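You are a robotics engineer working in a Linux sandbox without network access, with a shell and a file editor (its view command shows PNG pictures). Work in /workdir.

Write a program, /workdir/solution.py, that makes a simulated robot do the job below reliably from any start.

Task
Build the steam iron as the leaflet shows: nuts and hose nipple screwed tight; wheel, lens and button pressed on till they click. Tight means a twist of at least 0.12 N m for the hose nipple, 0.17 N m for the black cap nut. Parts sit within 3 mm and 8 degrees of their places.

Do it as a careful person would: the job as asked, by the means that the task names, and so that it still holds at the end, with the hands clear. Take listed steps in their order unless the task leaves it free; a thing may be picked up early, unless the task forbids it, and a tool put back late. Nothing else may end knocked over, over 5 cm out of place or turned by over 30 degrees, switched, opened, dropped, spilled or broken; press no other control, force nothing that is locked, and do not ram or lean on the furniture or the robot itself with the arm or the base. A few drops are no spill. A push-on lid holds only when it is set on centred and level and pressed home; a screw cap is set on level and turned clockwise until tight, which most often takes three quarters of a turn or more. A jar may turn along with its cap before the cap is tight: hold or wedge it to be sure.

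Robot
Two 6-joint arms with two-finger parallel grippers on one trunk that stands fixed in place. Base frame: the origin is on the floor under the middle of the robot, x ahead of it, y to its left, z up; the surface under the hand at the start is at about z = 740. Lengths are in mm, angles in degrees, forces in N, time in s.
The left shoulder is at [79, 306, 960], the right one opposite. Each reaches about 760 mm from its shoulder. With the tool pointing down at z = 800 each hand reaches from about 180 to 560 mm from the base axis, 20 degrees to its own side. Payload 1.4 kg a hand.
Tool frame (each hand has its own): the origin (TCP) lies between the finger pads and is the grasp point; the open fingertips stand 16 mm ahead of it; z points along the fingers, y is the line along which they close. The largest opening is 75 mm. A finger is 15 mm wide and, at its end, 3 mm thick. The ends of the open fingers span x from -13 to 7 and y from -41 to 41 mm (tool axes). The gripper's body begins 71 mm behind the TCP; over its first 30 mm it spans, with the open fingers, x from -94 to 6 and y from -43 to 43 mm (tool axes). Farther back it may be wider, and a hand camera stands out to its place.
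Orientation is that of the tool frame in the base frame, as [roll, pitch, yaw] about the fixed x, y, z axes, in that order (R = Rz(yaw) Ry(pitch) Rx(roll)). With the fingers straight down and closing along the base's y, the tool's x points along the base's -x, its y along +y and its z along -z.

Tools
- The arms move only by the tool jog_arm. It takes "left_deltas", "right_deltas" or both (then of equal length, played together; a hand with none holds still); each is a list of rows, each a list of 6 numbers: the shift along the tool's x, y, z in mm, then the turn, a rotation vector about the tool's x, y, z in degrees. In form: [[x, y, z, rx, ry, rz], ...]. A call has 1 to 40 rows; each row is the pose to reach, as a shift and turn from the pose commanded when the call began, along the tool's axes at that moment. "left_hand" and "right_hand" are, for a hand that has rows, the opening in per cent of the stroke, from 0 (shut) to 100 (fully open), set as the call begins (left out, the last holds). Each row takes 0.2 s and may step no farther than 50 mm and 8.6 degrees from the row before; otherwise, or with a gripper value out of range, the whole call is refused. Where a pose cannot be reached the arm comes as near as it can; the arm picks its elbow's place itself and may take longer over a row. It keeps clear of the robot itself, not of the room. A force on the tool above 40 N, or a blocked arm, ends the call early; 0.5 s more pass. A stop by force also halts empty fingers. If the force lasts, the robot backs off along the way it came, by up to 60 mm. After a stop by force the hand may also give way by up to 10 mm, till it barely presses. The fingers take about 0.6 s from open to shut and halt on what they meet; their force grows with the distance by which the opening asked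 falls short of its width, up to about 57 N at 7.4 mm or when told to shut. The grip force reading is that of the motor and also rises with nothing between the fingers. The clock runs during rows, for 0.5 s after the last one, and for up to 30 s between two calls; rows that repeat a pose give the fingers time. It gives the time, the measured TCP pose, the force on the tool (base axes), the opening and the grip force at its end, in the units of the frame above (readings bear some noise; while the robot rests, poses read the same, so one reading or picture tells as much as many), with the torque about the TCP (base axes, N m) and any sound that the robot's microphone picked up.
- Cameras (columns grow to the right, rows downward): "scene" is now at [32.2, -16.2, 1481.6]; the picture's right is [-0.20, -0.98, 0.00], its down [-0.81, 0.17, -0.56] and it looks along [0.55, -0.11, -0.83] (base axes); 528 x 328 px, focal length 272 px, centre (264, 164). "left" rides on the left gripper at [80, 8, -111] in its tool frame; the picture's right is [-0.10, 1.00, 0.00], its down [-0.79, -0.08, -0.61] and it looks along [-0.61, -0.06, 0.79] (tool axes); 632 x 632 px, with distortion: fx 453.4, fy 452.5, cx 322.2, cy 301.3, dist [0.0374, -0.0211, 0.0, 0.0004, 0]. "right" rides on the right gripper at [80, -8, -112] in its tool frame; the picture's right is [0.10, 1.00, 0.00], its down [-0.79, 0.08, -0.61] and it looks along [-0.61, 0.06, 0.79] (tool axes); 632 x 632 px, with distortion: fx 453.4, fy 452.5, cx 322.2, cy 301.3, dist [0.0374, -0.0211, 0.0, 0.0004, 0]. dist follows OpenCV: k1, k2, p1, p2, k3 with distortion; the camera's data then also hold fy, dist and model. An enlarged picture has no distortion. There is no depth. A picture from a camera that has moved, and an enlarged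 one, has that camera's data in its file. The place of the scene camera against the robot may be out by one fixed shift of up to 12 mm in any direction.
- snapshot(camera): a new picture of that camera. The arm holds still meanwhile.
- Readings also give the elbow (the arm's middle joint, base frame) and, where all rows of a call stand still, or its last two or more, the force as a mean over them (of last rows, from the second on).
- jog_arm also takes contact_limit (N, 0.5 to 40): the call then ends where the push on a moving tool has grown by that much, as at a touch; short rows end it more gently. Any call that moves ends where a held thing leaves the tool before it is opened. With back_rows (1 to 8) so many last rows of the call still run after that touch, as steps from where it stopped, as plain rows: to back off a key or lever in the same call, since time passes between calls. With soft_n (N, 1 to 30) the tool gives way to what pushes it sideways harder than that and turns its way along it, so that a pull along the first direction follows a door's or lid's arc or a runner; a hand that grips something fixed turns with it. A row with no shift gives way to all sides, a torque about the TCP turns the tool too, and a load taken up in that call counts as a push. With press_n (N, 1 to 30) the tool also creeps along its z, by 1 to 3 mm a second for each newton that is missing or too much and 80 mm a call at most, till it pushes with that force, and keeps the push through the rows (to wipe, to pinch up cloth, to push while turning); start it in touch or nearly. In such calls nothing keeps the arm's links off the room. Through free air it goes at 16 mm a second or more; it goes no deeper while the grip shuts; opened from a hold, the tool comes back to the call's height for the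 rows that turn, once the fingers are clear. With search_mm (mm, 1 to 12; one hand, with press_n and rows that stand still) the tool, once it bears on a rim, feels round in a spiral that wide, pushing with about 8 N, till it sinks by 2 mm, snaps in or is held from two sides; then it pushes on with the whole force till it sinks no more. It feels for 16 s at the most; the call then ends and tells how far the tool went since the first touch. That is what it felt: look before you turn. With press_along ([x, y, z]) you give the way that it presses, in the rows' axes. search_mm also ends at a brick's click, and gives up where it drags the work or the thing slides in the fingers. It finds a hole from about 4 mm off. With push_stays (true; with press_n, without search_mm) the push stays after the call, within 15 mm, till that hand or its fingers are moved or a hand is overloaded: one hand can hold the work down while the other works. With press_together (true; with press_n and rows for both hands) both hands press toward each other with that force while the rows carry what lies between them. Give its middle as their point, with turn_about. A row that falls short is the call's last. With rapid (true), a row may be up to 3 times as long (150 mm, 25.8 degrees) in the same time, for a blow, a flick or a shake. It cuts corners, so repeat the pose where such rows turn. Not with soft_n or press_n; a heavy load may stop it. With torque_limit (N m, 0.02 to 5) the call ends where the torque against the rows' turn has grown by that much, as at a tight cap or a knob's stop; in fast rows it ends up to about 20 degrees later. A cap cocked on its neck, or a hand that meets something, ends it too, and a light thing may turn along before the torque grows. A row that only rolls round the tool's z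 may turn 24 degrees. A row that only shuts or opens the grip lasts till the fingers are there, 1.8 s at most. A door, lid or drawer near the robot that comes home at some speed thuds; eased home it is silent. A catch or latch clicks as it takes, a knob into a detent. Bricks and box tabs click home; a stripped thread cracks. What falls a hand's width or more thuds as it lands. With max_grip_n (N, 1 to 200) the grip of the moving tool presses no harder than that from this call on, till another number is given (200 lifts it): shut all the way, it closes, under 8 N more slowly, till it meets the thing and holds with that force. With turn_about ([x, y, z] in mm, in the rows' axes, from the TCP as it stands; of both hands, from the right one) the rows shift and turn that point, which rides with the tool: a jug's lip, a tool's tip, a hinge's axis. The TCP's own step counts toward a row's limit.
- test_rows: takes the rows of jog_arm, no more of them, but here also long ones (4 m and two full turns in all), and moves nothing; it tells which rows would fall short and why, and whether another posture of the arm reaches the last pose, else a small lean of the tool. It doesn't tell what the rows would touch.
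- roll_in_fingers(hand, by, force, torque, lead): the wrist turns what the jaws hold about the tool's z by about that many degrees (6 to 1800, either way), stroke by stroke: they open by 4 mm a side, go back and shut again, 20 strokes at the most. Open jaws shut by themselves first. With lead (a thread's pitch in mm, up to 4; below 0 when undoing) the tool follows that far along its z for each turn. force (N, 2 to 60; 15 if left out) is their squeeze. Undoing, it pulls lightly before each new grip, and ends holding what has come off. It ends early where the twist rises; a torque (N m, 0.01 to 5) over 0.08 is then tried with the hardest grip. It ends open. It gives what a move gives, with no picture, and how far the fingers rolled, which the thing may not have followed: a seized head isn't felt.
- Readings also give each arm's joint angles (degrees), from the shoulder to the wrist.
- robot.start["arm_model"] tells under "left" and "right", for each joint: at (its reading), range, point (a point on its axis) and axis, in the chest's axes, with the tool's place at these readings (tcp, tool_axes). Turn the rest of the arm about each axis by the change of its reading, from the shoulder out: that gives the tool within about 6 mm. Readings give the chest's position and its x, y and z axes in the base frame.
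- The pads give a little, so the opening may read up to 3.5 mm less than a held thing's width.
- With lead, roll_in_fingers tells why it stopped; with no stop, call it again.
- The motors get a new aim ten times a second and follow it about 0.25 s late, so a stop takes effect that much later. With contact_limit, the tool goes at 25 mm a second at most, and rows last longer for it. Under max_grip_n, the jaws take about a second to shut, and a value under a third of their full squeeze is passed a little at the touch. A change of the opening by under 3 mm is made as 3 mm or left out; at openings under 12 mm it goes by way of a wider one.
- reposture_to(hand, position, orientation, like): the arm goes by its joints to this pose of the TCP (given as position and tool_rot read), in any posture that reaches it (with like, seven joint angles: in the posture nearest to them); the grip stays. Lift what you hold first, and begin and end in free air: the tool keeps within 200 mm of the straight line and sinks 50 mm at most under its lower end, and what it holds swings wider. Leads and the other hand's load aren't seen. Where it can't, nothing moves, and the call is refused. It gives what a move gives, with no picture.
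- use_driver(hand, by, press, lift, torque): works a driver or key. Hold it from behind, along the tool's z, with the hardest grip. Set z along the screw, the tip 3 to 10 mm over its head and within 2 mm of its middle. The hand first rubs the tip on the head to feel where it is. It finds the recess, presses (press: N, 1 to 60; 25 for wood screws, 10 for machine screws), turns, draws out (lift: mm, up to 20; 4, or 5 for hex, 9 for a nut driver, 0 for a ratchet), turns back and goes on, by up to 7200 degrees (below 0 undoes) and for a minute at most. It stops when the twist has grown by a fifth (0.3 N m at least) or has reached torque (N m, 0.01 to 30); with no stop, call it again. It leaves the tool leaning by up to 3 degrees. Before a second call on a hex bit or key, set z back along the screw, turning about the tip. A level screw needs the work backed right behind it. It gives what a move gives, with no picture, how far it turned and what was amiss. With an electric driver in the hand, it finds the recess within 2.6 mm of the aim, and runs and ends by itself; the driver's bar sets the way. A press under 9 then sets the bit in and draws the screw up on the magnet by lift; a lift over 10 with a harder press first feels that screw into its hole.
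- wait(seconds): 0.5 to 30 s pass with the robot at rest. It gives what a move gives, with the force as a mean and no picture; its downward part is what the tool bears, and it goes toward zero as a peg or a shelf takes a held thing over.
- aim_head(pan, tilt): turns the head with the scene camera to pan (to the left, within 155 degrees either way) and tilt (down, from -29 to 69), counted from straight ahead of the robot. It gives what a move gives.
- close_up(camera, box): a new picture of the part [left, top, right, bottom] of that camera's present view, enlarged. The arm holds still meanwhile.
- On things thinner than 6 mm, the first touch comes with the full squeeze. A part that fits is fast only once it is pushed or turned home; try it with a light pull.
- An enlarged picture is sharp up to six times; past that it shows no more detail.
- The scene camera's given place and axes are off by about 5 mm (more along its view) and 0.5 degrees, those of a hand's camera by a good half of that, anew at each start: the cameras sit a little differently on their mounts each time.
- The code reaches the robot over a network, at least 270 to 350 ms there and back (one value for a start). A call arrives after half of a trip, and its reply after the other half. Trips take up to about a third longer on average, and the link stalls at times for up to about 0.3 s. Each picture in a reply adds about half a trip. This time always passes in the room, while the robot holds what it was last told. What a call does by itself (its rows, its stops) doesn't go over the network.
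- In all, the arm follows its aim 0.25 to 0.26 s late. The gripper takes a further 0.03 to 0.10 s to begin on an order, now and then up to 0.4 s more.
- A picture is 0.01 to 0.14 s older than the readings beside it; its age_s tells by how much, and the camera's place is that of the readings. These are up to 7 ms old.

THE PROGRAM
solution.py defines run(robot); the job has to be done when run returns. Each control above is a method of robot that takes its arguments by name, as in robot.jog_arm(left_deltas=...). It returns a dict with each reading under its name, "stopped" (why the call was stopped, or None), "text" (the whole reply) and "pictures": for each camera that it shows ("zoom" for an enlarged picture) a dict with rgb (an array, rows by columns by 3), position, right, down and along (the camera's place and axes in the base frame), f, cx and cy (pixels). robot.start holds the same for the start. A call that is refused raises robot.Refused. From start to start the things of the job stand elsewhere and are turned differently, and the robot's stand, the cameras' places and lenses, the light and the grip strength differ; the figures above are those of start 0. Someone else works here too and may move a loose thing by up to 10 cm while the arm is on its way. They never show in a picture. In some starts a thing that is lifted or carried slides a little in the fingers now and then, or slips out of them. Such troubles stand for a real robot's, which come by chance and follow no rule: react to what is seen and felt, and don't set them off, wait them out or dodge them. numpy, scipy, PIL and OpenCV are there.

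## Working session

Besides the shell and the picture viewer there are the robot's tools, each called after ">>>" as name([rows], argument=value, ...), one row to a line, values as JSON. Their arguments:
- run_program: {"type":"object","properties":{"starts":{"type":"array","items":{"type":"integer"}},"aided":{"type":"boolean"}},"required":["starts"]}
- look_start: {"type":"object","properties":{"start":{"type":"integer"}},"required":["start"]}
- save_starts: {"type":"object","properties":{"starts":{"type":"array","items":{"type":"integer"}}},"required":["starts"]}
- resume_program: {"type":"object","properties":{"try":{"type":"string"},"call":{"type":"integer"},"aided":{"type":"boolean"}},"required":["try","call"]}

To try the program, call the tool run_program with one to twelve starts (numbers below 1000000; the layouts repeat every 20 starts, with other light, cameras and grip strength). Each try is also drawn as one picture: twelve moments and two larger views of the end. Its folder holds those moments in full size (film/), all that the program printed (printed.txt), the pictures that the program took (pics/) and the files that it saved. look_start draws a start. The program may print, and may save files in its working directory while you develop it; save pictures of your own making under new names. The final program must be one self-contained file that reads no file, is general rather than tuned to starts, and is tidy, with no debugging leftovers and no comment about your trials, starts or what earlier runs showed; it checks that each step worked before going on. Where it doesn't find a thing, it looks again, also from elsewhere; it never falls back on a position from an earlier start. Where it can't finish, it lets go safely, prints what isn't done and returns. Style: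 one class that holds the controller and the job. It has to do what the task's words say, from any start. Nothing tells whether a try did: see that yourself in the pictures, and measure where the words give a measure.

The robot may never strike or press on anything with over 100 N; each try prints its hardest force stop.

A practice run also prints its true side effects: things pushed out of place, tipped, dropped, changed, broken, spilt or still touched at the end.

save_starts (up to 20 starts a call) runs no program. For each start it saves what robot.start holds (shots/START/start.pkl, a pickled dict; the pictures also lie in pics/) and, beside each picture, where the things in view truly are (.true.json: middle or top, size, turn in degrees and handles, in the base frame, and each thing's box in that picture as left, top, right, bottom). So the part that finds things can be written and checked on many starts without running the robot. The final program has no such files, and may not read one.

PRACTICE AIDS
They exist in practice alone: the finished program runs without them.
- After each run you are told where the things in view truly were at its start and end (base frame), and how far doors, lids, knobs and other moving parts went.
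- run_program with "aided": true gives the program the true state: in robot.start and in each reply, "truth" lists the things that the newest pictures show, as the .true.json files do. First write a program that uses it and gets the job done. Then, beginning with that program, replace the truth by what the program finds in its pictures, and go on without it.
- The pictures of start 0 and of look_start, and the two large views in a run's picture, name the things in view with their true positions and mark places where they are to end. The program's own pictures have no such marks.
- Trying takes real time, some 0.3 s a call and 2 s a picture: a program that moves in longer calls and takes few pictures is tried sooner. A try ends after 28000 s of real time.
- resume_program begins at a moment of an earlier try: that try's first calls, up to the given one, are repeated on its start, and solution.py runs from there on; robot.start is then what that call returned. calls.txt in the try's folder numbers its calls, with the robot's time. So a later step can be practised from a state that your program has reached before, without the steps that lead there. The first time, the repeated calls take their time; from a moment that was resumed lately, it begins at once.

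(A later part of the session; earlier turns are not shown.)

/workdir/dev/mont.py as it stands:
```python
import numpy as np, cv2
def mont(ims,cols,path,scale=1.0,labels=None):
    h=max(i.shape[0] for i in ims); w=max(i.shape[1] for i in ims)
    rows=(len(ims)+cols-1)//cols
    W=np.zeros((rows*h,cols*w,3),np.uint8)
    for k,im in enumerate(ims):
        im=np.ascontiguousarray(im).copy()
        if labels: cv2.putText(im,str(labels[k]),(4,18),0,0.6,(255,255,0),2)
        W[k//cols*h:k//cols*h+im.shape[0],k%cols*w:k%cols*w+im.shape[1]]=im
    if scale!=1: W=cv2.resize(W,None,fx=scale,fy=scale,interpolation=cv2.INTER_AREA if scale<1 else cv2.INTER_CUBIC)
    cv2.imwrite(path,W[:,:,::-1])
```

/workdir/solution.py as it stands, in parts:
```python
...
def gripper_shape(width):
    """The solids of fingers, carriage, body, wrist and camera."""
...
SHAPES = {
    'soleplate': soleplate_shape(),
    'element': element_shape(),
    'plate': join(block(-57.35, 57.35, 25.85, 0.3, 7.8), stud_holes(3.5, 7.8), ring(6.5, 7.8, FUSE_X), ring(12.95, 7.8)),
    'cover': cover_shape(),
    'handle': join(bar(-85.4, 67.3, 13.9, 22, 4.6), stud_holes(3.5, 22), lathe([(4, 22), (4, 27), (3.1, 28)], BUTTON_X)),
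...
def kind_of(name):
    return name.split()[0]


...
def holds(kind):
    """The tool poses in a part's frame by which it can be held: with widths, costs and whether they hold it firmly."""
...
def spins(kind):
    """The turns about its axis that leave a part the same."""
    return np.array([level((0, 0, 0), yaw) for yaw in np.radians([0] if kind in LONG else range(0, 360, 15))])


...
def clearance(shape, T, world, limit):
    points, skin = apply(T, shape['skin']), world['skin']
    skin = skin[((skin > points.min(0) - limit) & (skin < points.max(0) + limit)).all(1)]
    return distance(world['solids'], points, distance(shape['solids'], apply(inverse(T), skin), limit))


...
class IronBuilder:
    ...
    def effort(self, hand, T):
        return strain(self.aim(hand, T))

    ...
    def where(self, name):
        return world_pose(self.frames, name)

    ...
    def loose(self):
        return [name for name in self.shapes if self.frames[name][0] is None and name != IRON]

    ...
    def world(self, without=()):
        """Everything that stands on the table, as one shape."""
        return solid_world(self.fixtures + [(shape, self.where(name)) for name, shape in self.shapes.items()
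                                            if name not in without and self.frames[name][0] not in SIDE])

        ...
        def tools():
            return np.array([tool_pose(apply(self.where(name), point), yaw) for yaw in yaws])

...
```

```bash
cd /workdir && for s in 9 3 5 8 19; do echo "== $s"; grep -nE "SETBACK|FLAT|way washer|stop |survey washer" runs/017_start$s/log.txt | cut -c1-220 | tail -22; done
```

```text
== 9
587:1060.7 c570 stop inf 
588:1060.7 c570 SETBACK 13 the washer cannot be brought to its seat
592:1071.2 c580 survey washer [(0.85, [253.0, -355.0]), (0.62, [250.0, -297.0]), (0.12, [280.0, 96.0]), (0.1, [266.0, 73.0])]
593:1071.2 c580 way washer 14 inf left 0 0
594:1071.2 c580 stop inf 
595:1071.2 c580 SETBACK 13 the washer cannot be brought to its seat
599:1081.6 c590 survey washer [(0.85, [253.0, -355.0]), (0.56, [255.0, -299.0]), (0.13, [263.0, 68.0]), (0.1, [272.0, 85.0])]
600:1081.6 c590 way washer 13 inf left 0 0
601:1081.6 c590 stop inf 
602:1081.6 c590 SETBACK 13 the washer cannot be brought to its seat
606:1092.0 c600 survey washer [(0.85, [253.0, -355.0]), (0.64, [251.0, -297.0]), (0.23, [247.0, 33.0]), (0.08, [276.0, 91.0])]
607:1092.0 c600 way washer 14 inf left 0 0
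608:1092.0 c600 stop inf 
609:1092.0 c600 SETBACK 13 the washer cannot be brought to its seat
613:1102.6 c610 survey washer [(0.85, [253.0, -355.0]), (0.81, [253.0, -302.0]), (0.2, [243.0, 32.0]), (0.09, [278.0, 93.0])]
614:1102.6 c610 way washer 13 inf left 0 0
615:1102.6 c610 stop inf 
616:1102.6 c610 SETBACK 13 the washer cannot be brought to its seat
620:1112.9 c620 survey washer [(0.85, [253.0, -355.0]), (0.61, [250.0, -297.0]), (0.14, [264.0, 69.0]), (0.09, [278.0, 93.0])]
621:1112.9 c620 way washer 14 inf left 0 0
622:1112.9 c620 stop inf 
623:1112.9 c620 SETBACK 13 the washer cannot be brought to its seat
== 3
19:  14.3 c16 survey washer [(0.83, [301.0, -353.0]), (0.83, [294.0, -302.0]), (0.26, [342.0, 440.0]), (0.05, [326.0, 28.0])]
343: 606.0 c330 SETBACK 7 the soleplate or the wheel is not seen where it was
352: 620.4 c341 survey washer [(0.84, [301.0, -353.0]), (0.83, [294.0, -302.0]), (0.1, [279.0, 125.0]), (0.1, [287.0, 138.0])]
366: 633.5 c346 SETBACK 7 the soleplate or the wheel is not seen where it was
375: 649.4 c357 survey washer [(0.84, [301.0, -353.0]), (0.83, [294.0, -302.0]), (0.15, [261.0, -10.0]), (0.1, [278.0, 124.0])]
668:1188.9 c630 way washer 14 inf left 0 0
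669:1188.9 c630 stop inf 
670:1188.9 c630 SETBACK 13 the washer cannot be brought to its seat
676:1202.2 c643 survey washer [(0.84, [301.0, -353.0]), (0.83, [294.0, -302.0]), (0.13, [259.0, 15.0]), (0.1, [275.0, 118.0])]
677:1202.2 c643 way washer 14 2.33 right 1 4
736:1313.2 c703 way washer 13 2.78 right 0 4
== 5
19:  15.1 c23 survey washer [(0.85, [283.0, -395.0]), (0.69, [284.0, -446.0]), (0.13, [353.0, 253.0]), (0.12, [353.0, 253.0])]
208: 356.4 c220 SETBACK 0 the element did not go on
225: 376.7 c241 survey washer [(0.85, [283.0, -395.0]), (0.81, [284.0, -446.0]), (0.13, [255.0, 22.0]), (0.05, [326.0, 78.0])]
253: 457.8 c267 SETBACK 0 the fingers did not get down to the element
270: 468.2 c287 survey washer [(0.85, [283.0, -395.0]), (0.72, [284.0, -446.0]), (0.15, [256.0, 19.0]), (0.06, [339.0, 83.0])]
390: 681.2 c398 SETBACK 3 the thermostat is not seen where it was
404: 691.7 c418 survey washer [(0.85, [283.0, -395.0]), (0.72, [284.0, -446.0]), (0.06, [284.0, 46.0]), (0.03, [268.0, 29.0])]
759:1369.6 c758 SETBACK 9 the fingers lost the nipple
767:1380.4 c778 survey washer [(0.86, [283.0, -395.0]), (0.75, [284.0, -446.0]), (0.07, [271.0, 50.0])]
930:1668.8 c935 way washer 13 inf left 0 0
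931:1668.8 c935 stop inf 
932:1668.8 c935 SETBACK 13 the washer cannot be brought to its seat
938:1681.5 c955 survey washer [(0.86, [283.0, -395.0]), (0.83, [284.0, -446.0])]
939:1681.5 c955 way washer 13 2.34 right 1 4
972:1743.8 c989 way washer 14 inf left 0 0
973:1743.8 c989 stop inf 
974:1743.8 c989 SETBACK 14 the washer cannot be brought to its seat
980:1756.7 c1009 survey washer [(0.78, [284.0, -446.0]), (0.12, [294.0, 46.0]), (0.09, [267.0, 31.0])]
981:1756.7 c1009 way washer 14 1.93 right 0 4
== 8
19:  15.9 c16 survey washer [(0.85, [294.0, -364.0]), (0.82, [294.0, -415.0]), (0.3, [356.0, 355.0]), (0.1, [369.0, -21.0])]
61: 130.8 c56 stop 2.77 left 2 [510.  30.]
502:1013.1 c486 SETBACK 9 the fingers lost the nipple
510:1023.2 c499 survey washer [(0.85, [294.0, -364.0]), (0.79, [294.0, -415.0]), (0.14, [300.0, 87.0]), (0.13, [281.0, 84.0])]
681:1347.7 c664 way washer 13 inf left 0 0
682:1347.7 c664 stop inf 
683:1347.7 c664 SETBACK 13 the washer cannot be brought to its seat
689:1361.8 c677 survey washer [(0.85, [294.0, -364.0]), (0.82, [294.0, -415.0]), (0.12, [296.0, 88.0]), (0.07, [288.0, 73.0])]
690:1361.8 c677 way washer 13 1.39 right 0 4
738:1452.5 c726 FLAT TEST
739:1452.5 c726 stop 2.99 right 0 [ 360. -390.]
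751:1482.7 c740 way washer 14 1.13 right 0 21
== 19
19:  14.7 c16 survey washer [(0.81, [319.0, -289.0]), (0.79, [317.0, -341.0]), (0.26, [346.0, 451.0]), (0.04, [772.0, -520.0])]
570:1016.0 c543 way washer 13 2.52 right 2 3
622:1094.8 c596 way washer 14 inf left 0 0
623:1094.8 c596 stop inf 
624:1094.8 c596 SETBACK 14 the washer cannot be brought to its seat
630:1107.7 c609 survey washer [(0.81, [317.0, -341.0]), (0.13, [293.0, 96.0]), (0.1, [282.0, 77.0])]
631:1107.7 c609 way washer 14 1.25 right 0 3
```

```bash
cd /workdir && cat dev/offline.py dev/mock.py /tmp/ed.py mk.sh res.sh; ls runs/017_start9/state_13* runs/017_start3/state_13*
```

```text
# offline planner check on the saved survey maps
import sys,pickle,glob,time; sys.path.insert(0,'/workdir')
import os; os.chdir('/tmp')
import solution as S, numpy as np
class R: pass
def job(s,pics):
    r=R(); r.start=pickle.load(open(f'/workdir/shots/{s}/start.pkl','rb')); j=S.IronBuilder(r)
    j.log=lambda *a:None
    j.table_pictures=lambda:pics
    return j
if __name__=='__main__':
  for f in sorted(glob.glob('/workdir/runs/007_start*/data.pkl')):
    s=int(f.split('start')[1].split('/')[0]); pics,_=pickle.load(open(f,'rb'))
    if len(sys.argv)>1 and str(s) not in sys.argv[1:]: continue
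    j=job(s,[p for k,p in pics.items() if k!='full'])
    t=time.time(); j.survey(); t1=time.time(); T=j.choose_station(); n=j.where('soleplate')
    print(s,len(j.shapes),'edge',j.edge[0,3].round(),n[:2,3].round(),np.degrees(S.yaw_of(n)).round(),'->',T[:2,3].round(),np.degrees(S.yaw_of(T)).round(),'t %.1f %.1f'%(t1-t,time.time()-t1))
    j.frames['soleplate']=(None,T); out=[]
    for i,st in enumerate(S.STEPS):
        j.done=i; name=j.part_for(i); c,h,hold,sp=j.choose_way(name); G=S.holds(st[0])[0][hold]
        word='%s:%.1f%s%d'%(st[0][:4],c,h[0].upper(),round(np.degrees(np.arcsin(G[2,0]))))
        if c>9:
            t=time.time(); tk=j.takings(name); d=j.choose_stop(name,{h:tk[h].min(1) for h in S.SIDE})
            word+='[stop %.1f %s %s %.0fs]'%(d[0],d[1:3],d[3][:2,3].round() if len(d)>1 else '',time.time()-t)
        out.append(word); j.forget(name); j.add(name,'soleplate',S.pose(st[1]),S.spread(1,1,1,1,1,1))
    print('   ',' '.join(out),flush=True)
# kinematic dry run of the whole job on saved survey maps
import sys,pickle,glob,time,os; sys.path.insert(0,'/workdir'); os.chdir('/tmp')
import solution as S, numpy as np
class R:
    class Refused(Exception): pass
class Mock(S.IronBuilder):
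    w={'left':75.,'right':75.}; n=0; surveyed=False; want=0
    def log(s,*a):
        if a[0] in ('way','stop','shift','rake','witness','SETBACK','near'): print('  ',*[np.round(x,1).tolist() if isinstance(x,(float,np.ndarray)) else x for x in a],flush=True)
    def begin(s): pass
    def prepare(s):
        for h in S.SIDE: s.frames[h]=(None,s.tool(h)); s.frames[h+' camera']=(h,S.inverse(s.read(h))@S.camera_pose(s.robot.start['pictures'][h]))
        s.frames['scene camera']=(None,S.camera_pose(s.robot.start['pictures']['scene']))
    def table_pictures(s): return s.pics
    def survey(s):
        if not s.surveyed: s.surveyed=True; super().survey()
    def drive(s,hand,goals,opening=None,**k):
        q=np.array(goals); world=s.world()
        if len(q)>12:
            room=min(min([S.clearance(S.gripper_shape(20),S.forward(hand,a),world,20)]) for a in q)
            if room<8: s.log('near',hand,len(q),float(room))
        s.angles[hand]=goals[-1]; s.parked.discard(hand); s.watching.discard(hand)
        if opening is not None: s.w[hand]=opening
        return {'stopped':None,hand+'_ft_torque':[0,0,1.],hand+'_gripper_force':1}
    def width(s,hand): return s.w[hand]
    def take(s,hand,name,hold,spin): s.want=S.holds(S.kind_of(name))[1][hold]; super().take(hand,name,hold,spin)
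    def set_fingers(s,hand,o): s.w[hand]=max(o,s.want)
    def look(s,*a):
        for h in S.SIDE: s.frames[h]=(None,s.tool(h))
        return True
    def push(s,*a,**k): s.snapped=True
    def tighten(s,name):
        h=super().tighten(name); s.frames[name]=(S.IRON,S.pose(S.STEPS[s.done][1])); return h
for f in sorted(glob.glob('/workdir/runs/007_start*/data.pkl')):
    k=int(f.split('start')[1].split('/')[0])
    if str(k) not in sys.argv[1:]: continue
    r=R(); r.start=pickle.load(open(f'/workdir/shots/{k}/start.pkl','rb')); j=Mock(r)
    for h in S.SIDE: j.error_doubt[h]*=.01
    j.pics=[p for n,p in pickle.load(open(f,'rb'))[0].items() if n!='full']; print('==',k); t=time.time(); j.build(); print('cpu',time.time()-t)
import re
def sub(path, old, new, count=1):
    s=open(path).read()
    assert s.count(old)>=1, (path, old[:60])
    assert count!=1 or s.count(old)==1, ('many', old[:60])
    open(path,'w').write(s.replace(old,new))
def between(path, start, end, new):
    s=open(path).read(); i=s.index(start); j=s.index(end,i) if end else len(s)
    open(path,'w').write(s[:i]+new+s[j:])
H='/workdir/src/h_robot.py'; G='/workdir/src/g_plan.py'; Z='/workdir/src/z_dev.py'; F='/workdir/src/f_survey.py'; V='/workdir/src/c_vision.py'; A='/workdir/src/a_geom.py'
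#!/bin/bash
# ./mk.sh -> dev build ; ./mk.sh final -> clean build
cd /workdir
if [ "$1" = final ]; then cat src/[a-y]_*.py | grep -v '#dev$' > solution.py; else cat src/[a-z]_*.py > solution.py; [ -n "$1" ] && echo "$1" >> solution.py; fi
python3 -c "import ast;ast.parse(open('solution.py').read())" && wc -l solution.py
#!/bin/bash
# ./res.sh "python text" run:start:step ...   -> dev build with those states embedded
cd /workdir; ./mk.sh "$1"; shift
python3 - "$@" <<'P'
import sys,glob,base64,zlib
out=[]
for a in sys.argv[1:]:
    r,s,k=a.split(':')
    f=sorted(glob.glob(f'runs/{int(r):03d}_start{s}/state_{int(k):02d}_c*.pkl'),key=lambda f:int(f.split('_c')[-1][:-4]))[-1]; print(f)
    out.append(base64.b64encode(zlib.compress(open(f,'rb').read())).decode())
open('solution.py','a').write('\nSTATES = %r\n'%out)
P
runs/017_start3/state_13_c630.pkl
runs/017_start3/state_13_c643.pkl
runs/017_start9/state_13_c557.pkl
runs/017_start9/state_13_c570.pkl
runs/017_start9/state_13_c580.pkl
runs/017_start9/state_13_c590.pkl
runs/017_start9/state_13_c600.pkl
runs/017_start9/state_13_c610.pkl
runs/017_start9/state_13_c620.pkl
```

```bash
cd /workdir && cat > dev/state.py <<'E'
import sys,pickle,glob; sys.path.insert(0,'/workdir')
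import solution as S, numpy as np
def load(run,start,pat):
    f=sorted(glob.glob(f'/workdir/runs/{run:03d}_start{start}/state_{pat}*.pkl'),key=lambda f:int(f.split('_c')[-1][:-4]))[0]
    st=pickle.load(open(f,'rb')); j=S.IronBuilder.__new__(S.IronBuilder); j.__dict__.update(st)
    j.shapes={n:S.SHAPES[S.kind_of(n)] for n in st['names']}
    j.fixtures=[((S.ROBOT,S.TRAY,S.LEAFLET,S.RIB)[k],T) for k,T in st['fix']]
    j.log=lambda *a:print(*a)
    return j
E
cat > /tmp/t1.py <<'E'
import sys; sys.path.insert(0,'/workdir/dev')
from state import *
for a in [(17,3,'13_c630'),(17,3,'13_c643'),(17,9,'13_c557'),(17,9,'13_c580'),(17,5,'13_c9'),(17,19,'14_c'),(17,8,'13_c')]:
    j=load(*a); print(a)
    for n in j.loose():
        if 'washer' in n:
            print(n,j.where(n)[:3,3], [T[:3,3] for s,T in j.fixtures if s is S.RIB])
            grips,widths,costs,_=S.holds('washer'); tools=j.where(n)@S.spins('washer')@grips[:,None]
            w,fx=j.world(),j.world(j.shapes)
            print(' eff',np.round(j.effort('right',tools[0]),1))
            print(' open',np.round([S.clearance(S.gripper_shape(30),T,w,6) for T in tools[0]],1))
            print(' shut',np.round([S.clearance(S.gripper_shape(19),T,fx,6) for T in tools[0]],1))
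E
python3 /tmp/t1.py
```

```text
(17, 3, '13_c630')
washer 13 [ 306.03 -357.73  761.66] [array([ 300.7 , -353.21,  752.  ]), array([ 294.28, -302.39,  752.  ])]
 eff [0.  0.  0.  0.  0.  0.  0.  0.  0.  0.  0.2 inf inf inf inf inf inf inf inf 0.1 0.  0.  0.  0. ]
 open [5.7 5.7 5.8 5.8 5.8 5.7 5.7 5.7 5.8 5.8 5.8 5.7 5.7 5.7 5.8 5.8 5.8 5.7 5.7 5.7 5.8 5.8 5.8 5.7]
 shut [6 6 6 6 6 6 6 6 6 6 6 6 6 6 6 6 6 6 6 6 6 6 6 6]
washer 14 [ 291.77 -308.5   749.78] [array([ 300.7 , -353.21,  752.  ]), array([ 294.28, -302.39,  752.  ])]
 eff [0.  0.  0.  0.  0.  0.  0.  0.  0.  0.  0.  2.1 inf inf inf inf inf inf inf 1.3 0.  0.  0.  0. ]
 open [-0.3 -1.7  0.1  2.9  4.7  2.3  2.   2.   2.   0.3 -0.7 -0.9 -0.3 -1.   0.9  3.3  4.7  2.8  2.   2.   2.   0.3 -0.8 -0.9]
 shut [-1.3 -2.8 -2.8 -1.7 -0.7 -1.4 -1.5 -1.6 -1.5 -1.6 -2.8 -1.9 -1.3 -2.5 -2.8 -1.7 -0.8 -1.4 -1.5 -1.6 -1.5 -2.8 -2.6 -1.1]
(17, 3, '13_c643')
washer 13 [ 300.64 -353.23  752.  ] [array([ 300.64, -353.23,  752.  ]), array([ 294.31, -302.35,  752.  ])]
 eff [0.  0.  0.  0.  0.  0.  0.  0.  0.  0.  0.1 inf inf inf inf inf inf inf inf 0.1 0.  0.  0.  0. ]
 open [2.6 3.2 5.6 5.8 5.8 5.7 5.5 3.  2.6 2.4 3.  2.4 2.6 3.2 5.6 5.8 5.8 5.7 5.5 3.  2.6 2.4 3.  2.4]
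 shut [-1.3 -1.2  0.7  2.6  5.4  2.5  0.6 -1.2 -1.4 -1.5 -0.5 -1.5 -1.3 -1.2  0.7  2.6  5.4  2.5  0.6 -1.2 -1.4 -1.5 -0.5 -1.5]
washer 14 [ 294.31 -302.35  752.  ] [array([ 300.64, -353.23,  752.  ]), array([ 294.31, -302.35,  752.  ])]
 eff [0.  0.  0.  0.  0.  0.  0.  0.  0.  0.  0.  1.6 inf inf inf inf inf inf inf 1.8 0.  0.  0.  0. ]
 open [2.8 3.1 5.8 5.8 5.8 5.7 4.8 2.6 2.5 2.5 2.6 2.4 2.8 3.1 5.8 5.8 5.8 5.7 4.8 2.6 2.5 2.5 2.6 2.4]
 shut [-1.3 -0.9  1.2  3.3  4.7  1.9  0.1 -1.5 -1.3 -1.  -0.8 -1.4 -1.3 -0.9  1.2  3.3  4.7  1.9  0.1 -1.5 -1.3 -1.  -0.8 -1.4]
(17, 9, '13_c557')
washer 13 [ 250.22 -357.84  752.82] [array([ 252.93, -354.6 ,  752.  ]), array([ 250.6, -296.5,  752. ])]
 eff [0.  0.  0.  0.  0.  0.  0.  0.1 0.2 0.4 0.7 2.2 inf inf inf inf inf inf inf 1.8 0.7 0.4 0.2 0.1]
 open [ -1.3 -16.8 -28.1 -32.2 -30.6 -31.7 -25.3 -11.8   1.6   0.5  -0.   -1.2  -9.3 -20.7 -25.5 -23.1 -17.5 -24.6 -24.7 -17.8  -4.4   0.5   0.   -1.2]
 shut [ -1.9 -16.8 -28.1 -32.2 -30.6 -31.7 -25.3 -11.8  -0.9  -2.2  -1.8  -1.   -9.3 -20.7 -25.5 -23.1 -17.5 -24.6 -24.7 -17.8  -4.4  -2.2  -1.1  -1. ]
washer 14 [ 262.77 -295.48  747.97] [array([ 252.93, -354.6 ,  752.  ]), array([ 250.6, -296.5,  752. ])]
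 eff [0.  0.  0.  0.  0.  0.  0.  0.  0.  0.1 0.3 0.5 2.5 inf inf inf inf inf inf inf 1.4 0.5 0.2 0.1]
 open [ -1.   -8.1 -17.5 -19.4 -19.1 -18.1  -9.7   1.3  -1.6  -1.1  -1.8  -1.   -1.8 -10.2 -13.   -8.7  -7.6 -12.8 -10.9  -2.1  -1.6  -1.4  -1.6  -1. ]
 shut [ -1.8  -8.1 -17.5 -19.4 -19.1 -18.1  -9.7  -1.   -1.3  -1.3  -1.5  -1.6  -1.8 -10.2 -13.   -8.7  -7.6 -12.8 -10.9  -2.1  -1.3  -1.3  -1.5  -1.6]
(17, 9, '13_c580')
washer 13 [ 252.96 -354.59  752.  ] [array([ 252.96, -354.59,  752.  ]), array([ 250.13, -296.73,  752.  ])]
 eff [0.  0.  0.  0.  0.  0.  0.  0.  0.1 0.3 0.6 1.9 inf inf inf inf inf inf inf 2.  0.6 0.3 0.2 0. ]
 open [  2.7 -14.1 -25.4 -29.5 -27.9 -29.  -22.6  -9.1   2.5   2.4   2.8   2.4  -6.5 -18.  -22.7 -20.4 -14.8 -21.9 -22.  -15.1  -1.6   2.4   2.8   2.4]
 shut [ -1.3 -14.1 -25.4 -29.5 -27.9 -29.  -22.6  -9.1  -1.3  -1.2  -0.7  -1.4  -6.5 -18.  -22.7 -20.4 -14.8 -21.9 -22.  -15.1  -1.6  -1.2  -0.7  -1.4]
washer 14 [ 250.13 -296.73  752.  ] [array([ 252.96, -354.59,  752.  ]), array([ 250.13, -296.73,  752.  ])]
 eff [0.1 0.  0.  0.  0.  0.  0.  0.  0.1 0.3 0.5 0.9 2.7 inf inf inf inf inf inf inf 1.6 0.8 0.5 0.2]
 open [ -4.7 -20.8 -30.1 -32.1 -31.8 -30.8 -22.3  -7.    2.4   2.5   2.6   2.4 -13.2 -22.8 -25.6 -21.3 -20.3 -25.5 -23.6 -14.8   0.4   2.5   2.6   2.4]
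 shut [ -4.7 -20.8 -30.1 -32.1 -31.8 -30.8 -22.3  -7.   -1.3  -1.2  -1.   -1.3 -13.2 -22.8 -25.6 -21.3 -20.3 -25.5 -23.6 -14.8  -1.3  -1.2  -1.   -1.3]
(17, 5, '13_c9')
washer 13 [ 280.19 -400.63  752.69] [array([ 282.74, -394.76,  752.  ]), array([ 283.91, -446.05,  752.  ])]
 eff [0.  0.  0.  0.  0.  0.  0.  0.  0.  0.  0.2 inf inf inf inf inf inf inf inf 0.1 0.  0.  0.  0. ]
 open [-0.3 -0.7  1.  -2.2 -0.8 -1.7  1.8  1.5  1.7  1.1  0.2 -1.  -0.3 -0.7  0.3  2.8  4.9  2.9  1.8  1.5  2.1  1.2  0.2 -1. ]
 shut [-1.  -2.3 -2.3 -2.2 -0.8 -1.7 -1.4 -1.3 -0.9 -1.3 -2.3 -2.3 -1.  -1.7 -2.3 -2.1 -0.5 -1.8 -1.4 -1.3 -0.8 -2.3 -2.3 -1.1]
washer 14 [ 282.81 -456.24  749.15] [array([ 282.74, -394.76,  752.  ]), array([ 283.91, -446.05,  752.  ])]
 eff [0.  0.  0.  0.  0.  0.  0.  0.  0.  0.  2.1 inf inf inf inf inf inf inf 2.2 0.  0.  0.  0.  0. ]
 open [-1.3 -1.6 -1.3 -1.4  0.6 -0.9 -1.  -0.9 -1.5  0.7  1.8 -0.  -2.1 -1.6 -1.3 -1.6  0.7 -1.3 -1.  -0.9 -0.8  1.5  1.8 -0.3]
 shut [-2.1 -2.2 -2.2 -2.2 -2.2 -2.2 -2.2 -2.2 -2.2 -1.3 -1.3 -1.6 -2.1 -2.2 -2.2 -2.2 -2.2 -2.2 -2.2 -2.2 -2.2 -2.2 -0.6 -2.1]
(17, 19, '14_c')
washer 14 [ 315.92 -346.35  748.4 ] [array([ 319.24, -289.45,  752.  ]), array([ 317.18, -340.94,  752.  ])]
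 eff [0.  0.  0.  0.  0.  0.  0.  0.  0.  0.  0.  inf inf inf inf inf inf inf inf 0.5 0.  0.  0.  0. ]
 open [-1.   0.   2.1  5.   3.4  1.5  0.6  0.7  1.7  2.   0.2 -0.9 -1.   0.   2.9  5.1  3.4  1.5  0.6  0.7  1.4  2.   0.2 -0.9]
 shut [-1.5 -1.8 -1.4 -0.4 -1.4 -1.3 -1.1 -1.7 -1.7 -1.7 -1.7 -0.9 -1.5 -1.8 -1.4 -0.2 -1.5 -1.6 -1.1 -1.7 -1.4 -1.5 -1.1 -0.9]
(17, 8, '13_c')
washer 13 [ 291.7  -367.72  751.11] [array([ 293.93, -363.58,  752.  ]), array([ 294.17, -415.18,  752.  ])]
 eff [0.  0.  0.  0.  0.  0.  0.  0.  0.  0.  0.9 inf inf inf inf inf inf inf 2.6 0.  0.  0.  0.  0. ]
 open [-1.3 -0.3  1.8  4.8  5.8  3.5  2.7  2.3  1.6  1.  -0.  -1.2 -1.3 -0.3  2.9  5.3  5.8  3.9  2.7  2.3  2.1  1.  -0.  -1.2]
 shut [-1.6 -3.9 -1.5  0.3  0.6 -0.4 -0.8 -1.5 -1.5 -3.3 -2.2 -0.6 -1.3 -3.2 -2.1  0.2  0.5 -1.5 -0.8 -1.5 -2.  -3.2 -1.3 -0.6]
washer 14 [ 296.35 -417.53  751.29] [array([ 293.93, -363.58,  752.  ]), array([ 294.17, -415.18,  752.  ])]
 eff [0.  0.  0.  0.  0.  0.  0.  0.  0.  0.  inf inf inf inf inf inf inf inf 0.8 0.  0.  0.  0.  0. ]
 open [ 2.   3.7  4.7  5.8  5.8  5.1  2.   0.3 -0.5 -0.2  0.8  1.   2.2  3.7  4.   5.8  5.8  4.7  2.   0.3 -0.5 -0.2  0.8  1. ]
 shut [-2.  -1.3 -0.7  1.2  2.8  0.7 -1.8 -2.8 -0.5 -0.8 -1.9 -3.6 -0.9 -1.3 -0.7  1.5  2.7  0.2 -1.5 -3.6 -1.6 -0.8 -1.3 -3. ]
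```

```bash
cd /workdir && grep -vE "drive|text" runs/017_start14/log.txt | sed -n 1,200p | cut -c1-260 | grep -nE "SETBACK|check|truth|seated|entered|hover|way|look" | sed -n 20,110p
```

```text
43: 176.0 c87 hover plate 1.63 [[0.8, -0.3, 123.9], [0.8, -0.8, 124.7]]
44: 188.9 c95   look 13 0.9s [0.8  0.76] left hand moved [-0.42  0.28  0.37 -0.02  0.15  0.1 ] sole0:0.80/61 plat0:0.68/355 hand0:0.46/43 post0:0.68/21 post0:0.58/17 nipp0:0.46/46 wash0:0.78/11 wash0:0.68/18 elem0:0.79/24 plat1:0.76/469 hand1:0.63/70 post1:0.78/3
46: 188.9 c95 hover plate 0.71 [[1.4, 0.4, 124.3], [1.3, 1.4, 125.4]]
47: 195.2 c100   look 14 2.1s [0.8  0.77] left hand moved [ 0.36  0.31  0.36  0.1  -0.05  0.08] sole0:0.79/85 plat0:0.69/330 hand0:0.46/47 post0:0.72/21 post0:0.72/27 nipp0:0.38/21 wash0:0.72/10 wash0:0.59/17 elem0:0.83/23 sole1:0.77/54 plat1:0.77/422 hand1:0.68/
49: 195.2 c100 entered plate 12.82 [[0.5, 0.3, 105.8], [0.5, 0.4, 105.4]] False
50: 202.6 c101 seated plate 28.05 False
51: 207.5 c107   look 15 0.9s [0.75 0.68] left hand moved [-0.04  0.87  0.5  -0.03  0.05 -0.01] sole0:0.76/214 hand0:0.51/78 post0:0.70/21 post0:0.67/32 nipp0:0.48/46 wash0:0.58/11 wash0:0.63/18 elem0:0.73/149 plat0:0.63/125 sole1:0.75/373 hand1:0.49/75 post1:0.8
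52: 207.5 c107 check plate 1 4.31 [ 0.59 -0.45] False
53: 207.5 c107    truth [316.0, 97.0, 811.0] -90.00 element [13.  0.] z[12.0, 37.0] t0 y-90.0 | plate [12.  0.] z[23.0, 31.0] t0 y-90.0
54: 216.0 c109   look 16 0.3s [0.76] left hand moved [ 1.24  1.38 -0.79  0.82  0.04 -0.16] sole0:0.76/278 whee0:0.80/77 nut 0:0.72/49 lens0:0.72/31 butt0:0.62/31 fuse0:0.59/42 elem0:0.81/205 plat0:0.71/237
55: 220.2 c111   look 17 0.3s [0.73] left hand moved [ 0.4   0.63  0.21  0.02  0.13 -0.03] sole0:0.73/445 whee0:0.76/92 fuse0:0.66/34 elem0:0.82/232 plat0:0.66/317
56: 229.8 c118   look 18 1.8s [0.77 0.7 ] left hand moved [ 0.62 -0.13 -0.43  0.05  0.01  0.32] sole0:0.75/272 whee0:0.80/77 nut 0:0.73/44 lens0:0.71/32 butt0:0.67/25 fuse0:0.58/43 elem0:0.83/202 plat0:0.70/241 sole1:0.79/478 whee1:0.71/97 elem1:0.83/350 plat1:0.
57: 229.8 c118 check plate 1 6.50 [ 1.93 -0.86] False
58: 229.8 c118    truth [316.0, 97.0, 811.0] -90.00 element [13.  0.] z[12.0, 37.0] t0 y-90.0 | plate [12.  0.] z[23.0, 31.0] t0 y-90.0
59: 245.7 c121   look 19 0.4s [0.78] right hand moved [-1.6  -2.56 -1.07  0.04 -0.55 -0.56] sole0:0.78/266 whee0:0.76/83 nut 0:0.79/48 nut 0:0.73/29 elem0:0.81/197 plat0:0.74/230
60: 251.9 c124   look 20 0.5s [0.73] right hand moved [ 0.06  0.12  0.52 -0.06 -0.32  0.05] sole0:0.76/433 nut 0:0.78/44 elem0:0.70/200 plat0:0.71/284
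61: 267.7 c134   look 21 1.0s [0.79 0.75] right hand moved [ 0.27 -0.37 -0.25 -0.01  0.23 -0.02] sole0:0.80/305 whee0:0.78/93 nut 0:0.80/48 nut 0:0.74/33 elem0:0.80/197 plat0:0.73/230 sole1:0.82/537 elem1:0.79/339 plat1:0.75/408 sole2:0.84/310 elem2:0.65/264 plat
62: 267.7 c134 check plate 1 6.19 [1.86 1.18] False
63: 267.7 c134    truth [316.0, 97.0, 811.0] -90.00 element [13.  0.] z[12.0, 37.0] t0 y-90.0 | plate [12.  0.] z[23.0, 31.0] t0 y-90.0
64: 267.7 c134 SETBACK 1 the plate is not home
78: 296.7 c153   look 22 0.4s [0.76] left hand moved [ 0.71  0.77 -0.88  0.64  0.23 -0.17] sole0:0.75/266 elem0:0.83/202 plat0:0.72/237 whee0:0.75/77 nut 0:0.67/42 lens0:0.71/32 butt0:0.60/25 fuse0:0.53/43
79: 300.9 c155   look 23 0.3s [0.72] left hand moved [-0.07  0.65  0.36  0.06 -0.03 -0.01] sole0:0.72/439 elem0:0.83/221 plat0:0.63/299 whee0:0.75/90 fuse0:0.58/42
80: 310.5 c162   look 24 0.8s [0.78 0.71] left hand moved [ 0.36 -0.09 -0.14 -0.03 -0.04  0.14] sole0:0.74/279 elem0:0.83/201 plat0:0.71/239 whee0:0.77/76 nut 0:0.72/46 lens0:0.66/31 butt0:0.67/27 fuse0:0.61/43 sole1:0.81/492 elem1:0.83/349 plat1:0.71/423 whee1:0
81: 310.5 c162 check plate 1 6.38 [ 1.9  -0.91] False
82: 310.5 c162    truth [316.0, 97.0, 811.0] -90.00 element [13.  0.] z[12.0, 37.0] t0 y-90.0 | plate [12.  0.] z[23.0, 31.0] t0 y-90.0
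83: 326.3 c165   look 25 0.3s [0.78] right hand moved [-0.82 -0.69 -0.14 -0.02 -0.63 -0.32] sole0:0.78/266 elem0:0.80/197 plat0:0.75/230 whee0:0.78/91 nut 0:0.81/46 nut 0:0.71/45 lens0:0.87/10
84: 330.4 c167   look 26 0.2s [0.74] right hand moved [ 0.93 -0.41  0.43 -0.06 -0.17 -0.04] sole0:0.77/420 elem0:0.71/205 plat0:0.70/269 nut 0:0.75/56
85: 341.6 c175   look 27 1.2s [0.79 0.75] right hand moved [-0.43 -0.26 -1.17 -0.15  0.37 -0.06] sole0:0.81/291 elem0:0.80/199 plat0:0.74/231 whee0:0.78/87 nut 0:0.81/45 nut 0:0.71/44 spac0:0.75/10 lens0:0.74/34 sole1:0.82/512 elem1:0.80/343 plat1:0.75/408 nut 1:
86: 341.6 c175 check plate 1 6.19 [1.9  1.22] False
87: 341.6 c175    truth [317.0, 97.0, 811.0] -90.00 element [13. -1.] z[12.0, 37.0] t0 y-90.0 | plate [12. -1.] z[23.0, 31.0] t0 y-90.0
88: 349.1 c177   look 28 0.4s [0.79] right hand moved [-0.7   1.48  0.34 -0.1  -0.66 -0.32] sole0:0.76/219 elem0:0.85/159 plat0:0.77/224 whee0:0.80/70 nut 0:0.73/47 nut 0:0.71/44 spac0:0.53/21 spac0:0.69/23 lens0:0.71/29 butt0:0.73/28 fuse0:0.77/9
89: 353.3 c179   look 29 0.4s [0.71] right hand moved [ 0.14 -0.69 -0.18  0.03 -0.04 -0.02] sole0:0.73/392 elem0:0.79/218 plat0:0.60/238 whee0:0.74/63 nut 0:0.73/55 spac0:0.53/26 lens0:0.79/32 butt0:0.73/24
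90: 363.2 c186   look 30 0.8s [0.8  0.77] right hand moved [ 0.44  0.42  0.71  0.01 -0.04  0.08] sole0:0.78/267 elem0:0.84/218 plat0:0.77/227 whee0:0.75/69 nut 0:0.75/46 nut 0:0.68/43 spac0:0.51/21 spac0:0.68/23 lens0:0.75/28 butt0:0.72/28 sole1:0.80/470 elem1:0.
91: 363.2 c186 check plate 1 5.93 [ 1.79 -0.28] False
92: 363.2 c186    truth [317.0, 97.0, 811.0] -90.00 element [13. -1.] z[12.0, 37.0] t0 y-90.0 | plate [12. -1.] z[23.0, 31.0] t0 y-90.0
93: 363.2 c186 SETBACK 1 the plate is not home
107: 393.1 c205   look 31 0.3s [0.79] right hand moved [ 0.5  -0.37 -0.39 -0.08 -0.31 -0.15] sole0:0.82/278 elem0:0.80/198 plat0:0.74/229 whee0:0.79/92 nut 0:0.78/47 nut 0:0.74/35
108: 398.9 c208   look 32 0.2s [0.73] right hand moved [-0.06  0.56  0.52  0.06 -0.11  0.11] sole0:0.76/445 elem0:0.70/204 plat0:0.71/292 nut 0:0.73/33
109: 408.4 c215   look 33 0.7s [0.79 0.75] right hand moved [ 0.2  -0.35 -0.2  -0.02  0.09 -0.05] sole0:0.81/290 elem0:0.80/201 plat0:0.75/233 whee0:0.75/85 nut 0:0.80/48 nut 0:0.77/29 sole1:0.82/507 elem1:0.80/345 plat1:0.75/413 sole2:0.82/301 elem2:0.68/261 plat
110: 408.4 c215 check plate 1 5.82 [1.84 1.26] False
111: 408.4 c215    truth [317.0, 97.0, 811.0] -90.00 element [13. -1.] z[12.0, 37.0] t0 y-90.0 | plate [12.  0.] z[23.0, 31.0] t0 y-90.0
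112: 416.1 c217   look 34 0.5s [0.79] right hand moved [-0.13  1.65  0.16 -0.07 -0.54 -0.2 ] sole0:0.76/220 elem0:0.85/159 plat0:0.76/226 whee0:0.80/71 nut 0:0.72/47 nut 0:0.69/44 spac0:0.67/22 spac0:0.66/23 lens0:0.71/29 butt0:0.72/28 fuse0:0.63/20
113: 422.4 c220   look 35 0.4s [0.71] right hand moved [ 0.95 -0.89 -0.1   0.02  0.01 -0.17] sole0:0.70/391 elem0:0.78/220 plat0:0.65/244 whee0:0.73/56 nut 0:0.72/55 nut 0:0.71/13 spac0:0.67/26 lens0:0.76/32 butt0:0.78/19
114: 432.2 c227   look 36 0.8s [0.8  0.78] right hand moved [ 1.18  0.32  0.77  0.2  -0.2  -0.16] sole0:0.78/265 elem0:0.84/217 plat0:0.78/227 whee0:0.79/69 nut 0:0.74/46 nut 0:0.74/43 spac0:0.67/22 spac0:0.67/23 lens0:0.72/28 butt0:0.69/28 sole1:0.81/465 elem1:0.
115: 432.2 c227 check plate 1 5.55 [ 1.68 -0.14] False
116: 432.2 c227    truth [317.0, 97.0, 811.0] -90.00 element [13. -1.] z[12.0, 37.0] t0 y-90.0 | plate [12.  0.] z[23.0, 31.0] t0 y-90.0
117: 439.9 c229   look 37 0.5s [0.78] right hand moved [-0.3  -0.18 -1.25 -0.02 -0.23 -0.17] sole0:0.81/272 elem0:0.80/200 plat0:0.74/234 whee0:0.76/92 nut 0:0.77/47 nut 0:0.69/45
118: 445.6 c232   look 38 0.2s [0.74] right hand moved [ 0.63 -0.01  0.8  -0.05 -0.08 -0.05] sole0:0.77/420 elem0:0.71/208 plat0:0.72/276 nut 0:0.75/56
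119: 459.2 c241   look 39 0.8s [0.79 0.75] right hand moved [-0.05 -0.9  -0.52 -0.11  0.26 -0.13] sole0:0.82/289 elem0:0.80/201 plat0:0.73/229 whee0:0.77/87 nut 0:0.79/45 nut 0:0.73/44 spac0:0.81/14 lens0:0.72/34 fuse0:0.84/9 sole1:0.82/508 elem1:0.80/345 plat1:0.
120: 459.2 c241 check plate 1 5.73 [1.85 1.31] False
121: 459.2 c241    truth [317.0, 97.0, 811.0] -90.00 element [13. -1.] z[12.0, 37.0] t0 y-90.0 | plate [12.  0.] z[23.0, 31.0] t0 y-90.0
122: 459.2 c241 SETBACK 1 the plate is not home
136: 488.6 c260   look 40 0.6s [0.77] left hand moved [-6.34 -8.03 -3.34  3.09  0.26 -3.97] sole0:0.77/290 elem0:0.84/209 plat0:0.70/236 whee0:0.76/75 nut 0:0.73/41 lens0:0.73/31 butt0:0.66/17 fuse0:0.69/42
137: 493.1 c262   look 41 0.5s [0.7] left hand moved [ 0.3   0.07  0.51 -0.   -0.06 -0.13] sole0:0.72/441 elem0:0.83/230 plat0:0.59/300 whee0:0.76/91 fuse0:0.62/44
138: 502.9 c269   look 42 1.1s [0.77 0.71] left hand moved [-0.48  0.71 -0.64 -0.08  0.02  0.19] sole0:0.74/281 elem0:0.83/203 plat0:0.71/237 whee0:0.76/77 nut 0:0.71/50 lens0:0.68/32 butt0:0.65/28 fuse0:0.53/43 sole1:0.79/492 elem1:0.83/349 plat1:0.69/421 whee1:0
139: 502.9 c269 check plate 1 5.76 [ 1.84 -0.73] False
140: 502.9 c269    truth [317.0, 97.0, 811.0] -90.00 element [13. -1.] z[12.0, 37.0] t0 y-90.0 | plate [12.  0.] z[23.0, 31.0] t0 y-90.0
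141: 518.8 c272   look 43 1.0s [0.78] right hand moved [ -6.66 -22.96  -2.8   -1.46   0.43  -3.13] sole0:0.79/304 elem0:0.79/201 plat0:0.76/204 whee0:0.77/69 nut 0:0.76/48 nut 0:0.70/43
142: 523.2 c274   look 44 0.2s [0.73] right hand moved [ 0.76 -0.38 -0.2  -0.19 -0.17  0.07] sole0:0.76/420 elem0:0.69/206 plat0:0.71/273 nut 0:0.75/57
143: 532.7 c281   look 45 1.0s [0.8  0.76] right hand moved [-0.06 -0.56 -0.46 -0.02  0.09 -0.14] sole0:0.80/284 elem0:0.79/223 plat0:0.73/231 whee0:0.79/90 nut 0:0.80/47 nut 0:0.71/45 sole1:0.82/500 elem1:0.81/387 plat1:0.76/409 nut 1:0.87/9 sole2:0.82/306 elem2:
144: 532.7 c281 check plate 1 5.49 [1.88 1.22] False
145: 532.7 c281    truth [317.0, 97.0, 811.0] -90.00 element [13. -1.] z[12.0, 37.0] t0 y-90.0 | plate [12.  0.] z[23.0, 31.0] t0 y-90.0
146: 540.2 c283   look 46 0.5s [0.8] right hand moved [-1.79  1.84 -0.4  -0.09 -0.43 -0.07] sole0:0.78/241 elem0:0.85/183 plat0:0.78/236 whee0:0.78/70 nut 0:0.75/47 nut 0:0.71/43 spac0:0.70/22 spac0:0.63/23 lens0:0.70/28 butt0:0.73/28
147: 544.5 c285   look 47 0.8s [0.73] right hand moved [ 0.54 -0.21  0.18 -0.05  0.12  0.01] sole0:0.74/393 elem0:0.81/221 plat0:0.65/239 whee0:0.75/63 nut 0:0.69/56 spac0:0.63/26 lens0:0.79/32 butt0:0.74/26
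148: 564.2 c297   look 48 0.9s [0.78 0.76] right hand moved [-0.35 -0.29 -0.5  -0.25  0.12 -0.04] sole0:0.75/260 elem0:0.82/208 plat0:0.76/230 whee0:0.74/70 nut 0:0.76/46 nut 0:0.71/44 spac0:0.63/22 spac0:0.61/23 lens0:0.66/28 butt0:0.73/28 sole1:0.80/456 elem1:0.
149: 564.2 c297 check plate 1 4.96 [ 1.54 -0.2 ] False
150: 564.2 c297    truth [317.0, 97.0, 811.0] -90.00 element [13. -1.] z[12.0, 37.0] t0 y-90.0 | plate [12.  0.] z[23.0, 31.0] t0 y-90.0
151: 564.2 c297 SETBACK 1 the plate is not home
165: 594.4 c316   look 49 0.3s [0.78] right hand moved [-0.22 -0.4  -0.05  0.02  0.02 -0.01] sole0:0.79/270 elem0:0.80/220 plat0:0.75/227 whee0:0.77/89 nut 0:0.81/46 nut 0:0.70/45 lens0:0.87/11
166: 600.7 c319   look 50 0.3s [0.75] right hand moved [-0.14  0.12 -0.29 -0.1  -0.07  0.12] sole0:0.78/415 elem0:0.71/222 plat0:0.73/276 nut 0:0.76/56
167: 610.1 c326   look 51 0.7s [0.79 0.76] right hand moved [ 1.35 -1.11 -0.05 -0.01  0.05 -0.36] sole0:0.81/287 elem0:0.81/222 plat0:0.74/228 whee0:0.76/89 nut 0:0.81/46 nut 0:0.73/45 lens0:0.75/15 sole1:0.82/505 elem1:0.80/384 plat1:0.76/404 nut 1:0.87/10 sole2:
168: 610.1 c326 check plate 1 5.35 [1.79 1.3 ] False
169: 610.1 c326    truth [317.0, 97.0, 811.0] -90.00 element [13. -1.] z[12.0, 37.0] t0 y-90.0 | plate [12.  0.] z[23.0, 31.0] t0 y-90.0
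170: 617.7 c328   look 52 0.5s [0.8] right hand moved [-1.28  0.81 -0.07  0.05 -0.41  0.04] sole0:0.78/240 elem0:0.84/177 plat0:0.78/236 whee0:0.78/70 nut 0:0.76/46 nut 0:0.70/43 spac0:0.70/21 spac0:0.70/23 lens0:0.72/28 butt0:0.71/28
171: 624.0 c331   look 53 0.6s [0.72] right hand moved [ 1.01 -0.48 -0.56 -0.08  0.21 -0.15] sole0:0.72/394 elem0:0.81/222 plat0:0.65/245 whee0:0.77/62 nut 0:0.74/45 spac0:0.72/26 lens0:0.75/31 butt0:0.76/32
172: 636.0 c339   look 54 0.9s [0.8  0.78] right hand moved [ 0.08  0.13  0.86  0.14 -0.06 -0.06] sole0:0.78/262 elem0:0.85/211 plat0:0.78/228 whee0:0.77/70 nut 0:0.72/46 nut 0:0.72/43 spac0:0.70/22 spac0:0.62/23 lens0:0.73/28 butt0:0.67/28 sole1:0.81/458 elem1:0.
173: 636.0 c339 check plate 1 4.88 [1.55 0.03] False
174: 636.0 c339    truth [317.0, 97.0, 811.0] -90.00 element [13. -1.] z[12.0, 37.0] t0 y-90.0 | plate [12.  0.] z[23.0, 31.0] t0 y-90.0
175: 643.9 c341   look 55 0.7s [0.78] right hand moved [-0.89  0.74 -0.77 -0.15  0.14  0.11] sole0:0.82/268 elem0:0.80/201 plat0:0.73/231 whee0:0.78/94 nut 0:0.79/48 nut 0:0.72/34
176: 650.1 c344   look 56 0.2s [0.74] right hand moved [ 0.98 -0.36  0.58  0.04 -0.1  -0.06] sole0:0.76/426 elem0:0.71/208 plat0:0.72/275 nut 0:0.77/57
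177: 659.6 c351   look 57 0.7s [0.79 0.75] right hand moved [-0.69 -0.13 -0.14  0.01  0.08  0.  ] sole0:0.81/285 elem0:0.79/198 plat0:0.70/228 whee0:0.77/93 nut 0:0.79/48 nut 0:0.76/34 sole1:0.82/498 elem1:0.79/340 plat1:0.75/405 sole2:0.82/302 elem2:0.69/261 plat
178: 659.6 c351 check plate 1 5.75 [1.88 1.35] False
179: 659.6 c351    truth [317.0, 97.0, 811.0] -90.00 element [13. -1.] z[12.0, 37.0] t0 y-90.0 | plate [12.  0.] z[23.0, 31.0] t0 y-90.0
180: 659.6 c351 SETBACK 1 the plate is not home
194: 688.7 c370   look 58 0.6s [0.76] left hand moved [-6.53 -8.1  -3.65  3.21  0.4  -3.95] sole0:0.76/304 elem0:0.83/194 plat0:0.70/235 whee0:0.78/75 nut 0:0.75/49 lens0:0.70/31 butt0:0.61/23 fuse0:0.61/42
195: 693.0 c372   look 59 0.4s [0.7] left hand moved [ 0.27  0.3   0.99 -0.14 -0.17 -0.14] sole0:0.72/441 elem0:0.82/232 plat0:0.58/301 whee0:0.74/91 fuse0:0.65/44
196: 702.6 c379   look 60 0.9s [0.76 0.71] left hand moved [-0.34  1.21 -0.34 -0.01  0.01  0.2 ] sole0:0.74/284 elem0:0.81/204 plat0:0.71/238 whee0:0.77/77 nut 0:0.73/45 lens0:0.70/32 butt0:0.69/24 fuse0:0.56/43 sole1:0.80/497 elem1:0.82/353 plat1:0.68/422 whee1:0
197: 702.6 c379 check plate 1 5.57 [ 1.8  -0.74] False
198: 702.6 c379    truth [317.0, 97.0, 811.0] -90.00 element [13. -1.] z[12.0, 37.0] t0 y-90.0 | plate [12.  0.] z[23.0, 31.0] t0 y-90.0
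199: 718.5 c382   look 61 0.5s [0.78] right hand moved [ -6.84 -23.1   -2.57  -1.48   0.36  -3.19] sole0:0.79/313 elem0:0.78/193 plat0:0.75/202 whee0:0.74/73 nut 0:0.75/48 nut 0:0.71/44
200: 725.0 c385   look 62 0.3s [0.74] right hand moved [ 0.85 -0.09 -0.45 -0.12 -0.18  0.09] sole0:0.78/419 elem0:0.71/207 plat0:0.71/271 nut 0:0.73/57
```

```bash
cd /workdir && cat dev/show.py; grep -vE "drive|text" runs/017_start14/log.txt | grep -E "check|station|shift|SETBACK|hover|seated|entered" | head -16 | cut -c1-200; python3 dev/show.py 1 1 17:14:15,18
```

```text
# show.py out_scale cols run:look ...   -> /tmp/a.png
import sys,glob,cv2; sys.path.insert(0,'/workdir/dev')
from mont import mont
scale,cols=float(sys.argv[1]),int(sys.argv[2]); ims=[]; lab=[]
for a in sys.argv[3:]:
    run,s,ks=a.split(':')
    for k in ks.split(','):
        ims.append(cv2.imread(f'/workdir/runs/{int(run):03d}_start{s}/look{int(k):03d}.jpg')[...,::-1]); lab.append(f'{s}:{k}')
mont(ims,cols,'/tmp/a.png',scale,lab)
  15.1 c20 station cost 238.78 24.64
  15.1 c20 station [434.3  -33.77] -14.85 -> [307.92  59.52] -90.29 edge 212.55 53.65
  15.1 c20 shift 5.11 right 54 30
 130.5 c61 hover element 0.48 [[3.1, 2.8, 14.8], [3.0, 2.9, 15.9]]
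 136.6 c66 entered element 7.52 [[-0.4, 0.0, 1.5], [-0.4, 0.0, 1.2]] False
 136.6 c66 seated element 1.48 False
 144.1 c72 check element 0 -0.01 [-0.58 -0.18] False
 176.0 c87 hover plate 1.63 [[0.8, -0.3, 123.9], [0.8, -0.8, 124.7]]
 188.9 c95 hover plate 0.71 [[1.4, 0.4, 124.3], [1.3, 1.4, 125.4]]
 195.2 c100 entered plate 12.82 [[0.5, 0.3, 105.8], [0.5, 0.4, 105.4]] False
 202.6 c101 seated plate 28.05 False
 207.5 c107 check plate 1 4.31 [ 0.59 -0.45] False
 229.8 c118 check plate 1 6.50 [ 1.93 -0.86] False
 267.7 c134 check plate 1 6.19 [1.86 1.18] False
 267.7 c134 SETBACK 1 the plate is not home
 310.5 c162 check plate 1 6.38 [ 1.9  -0.91] False
```

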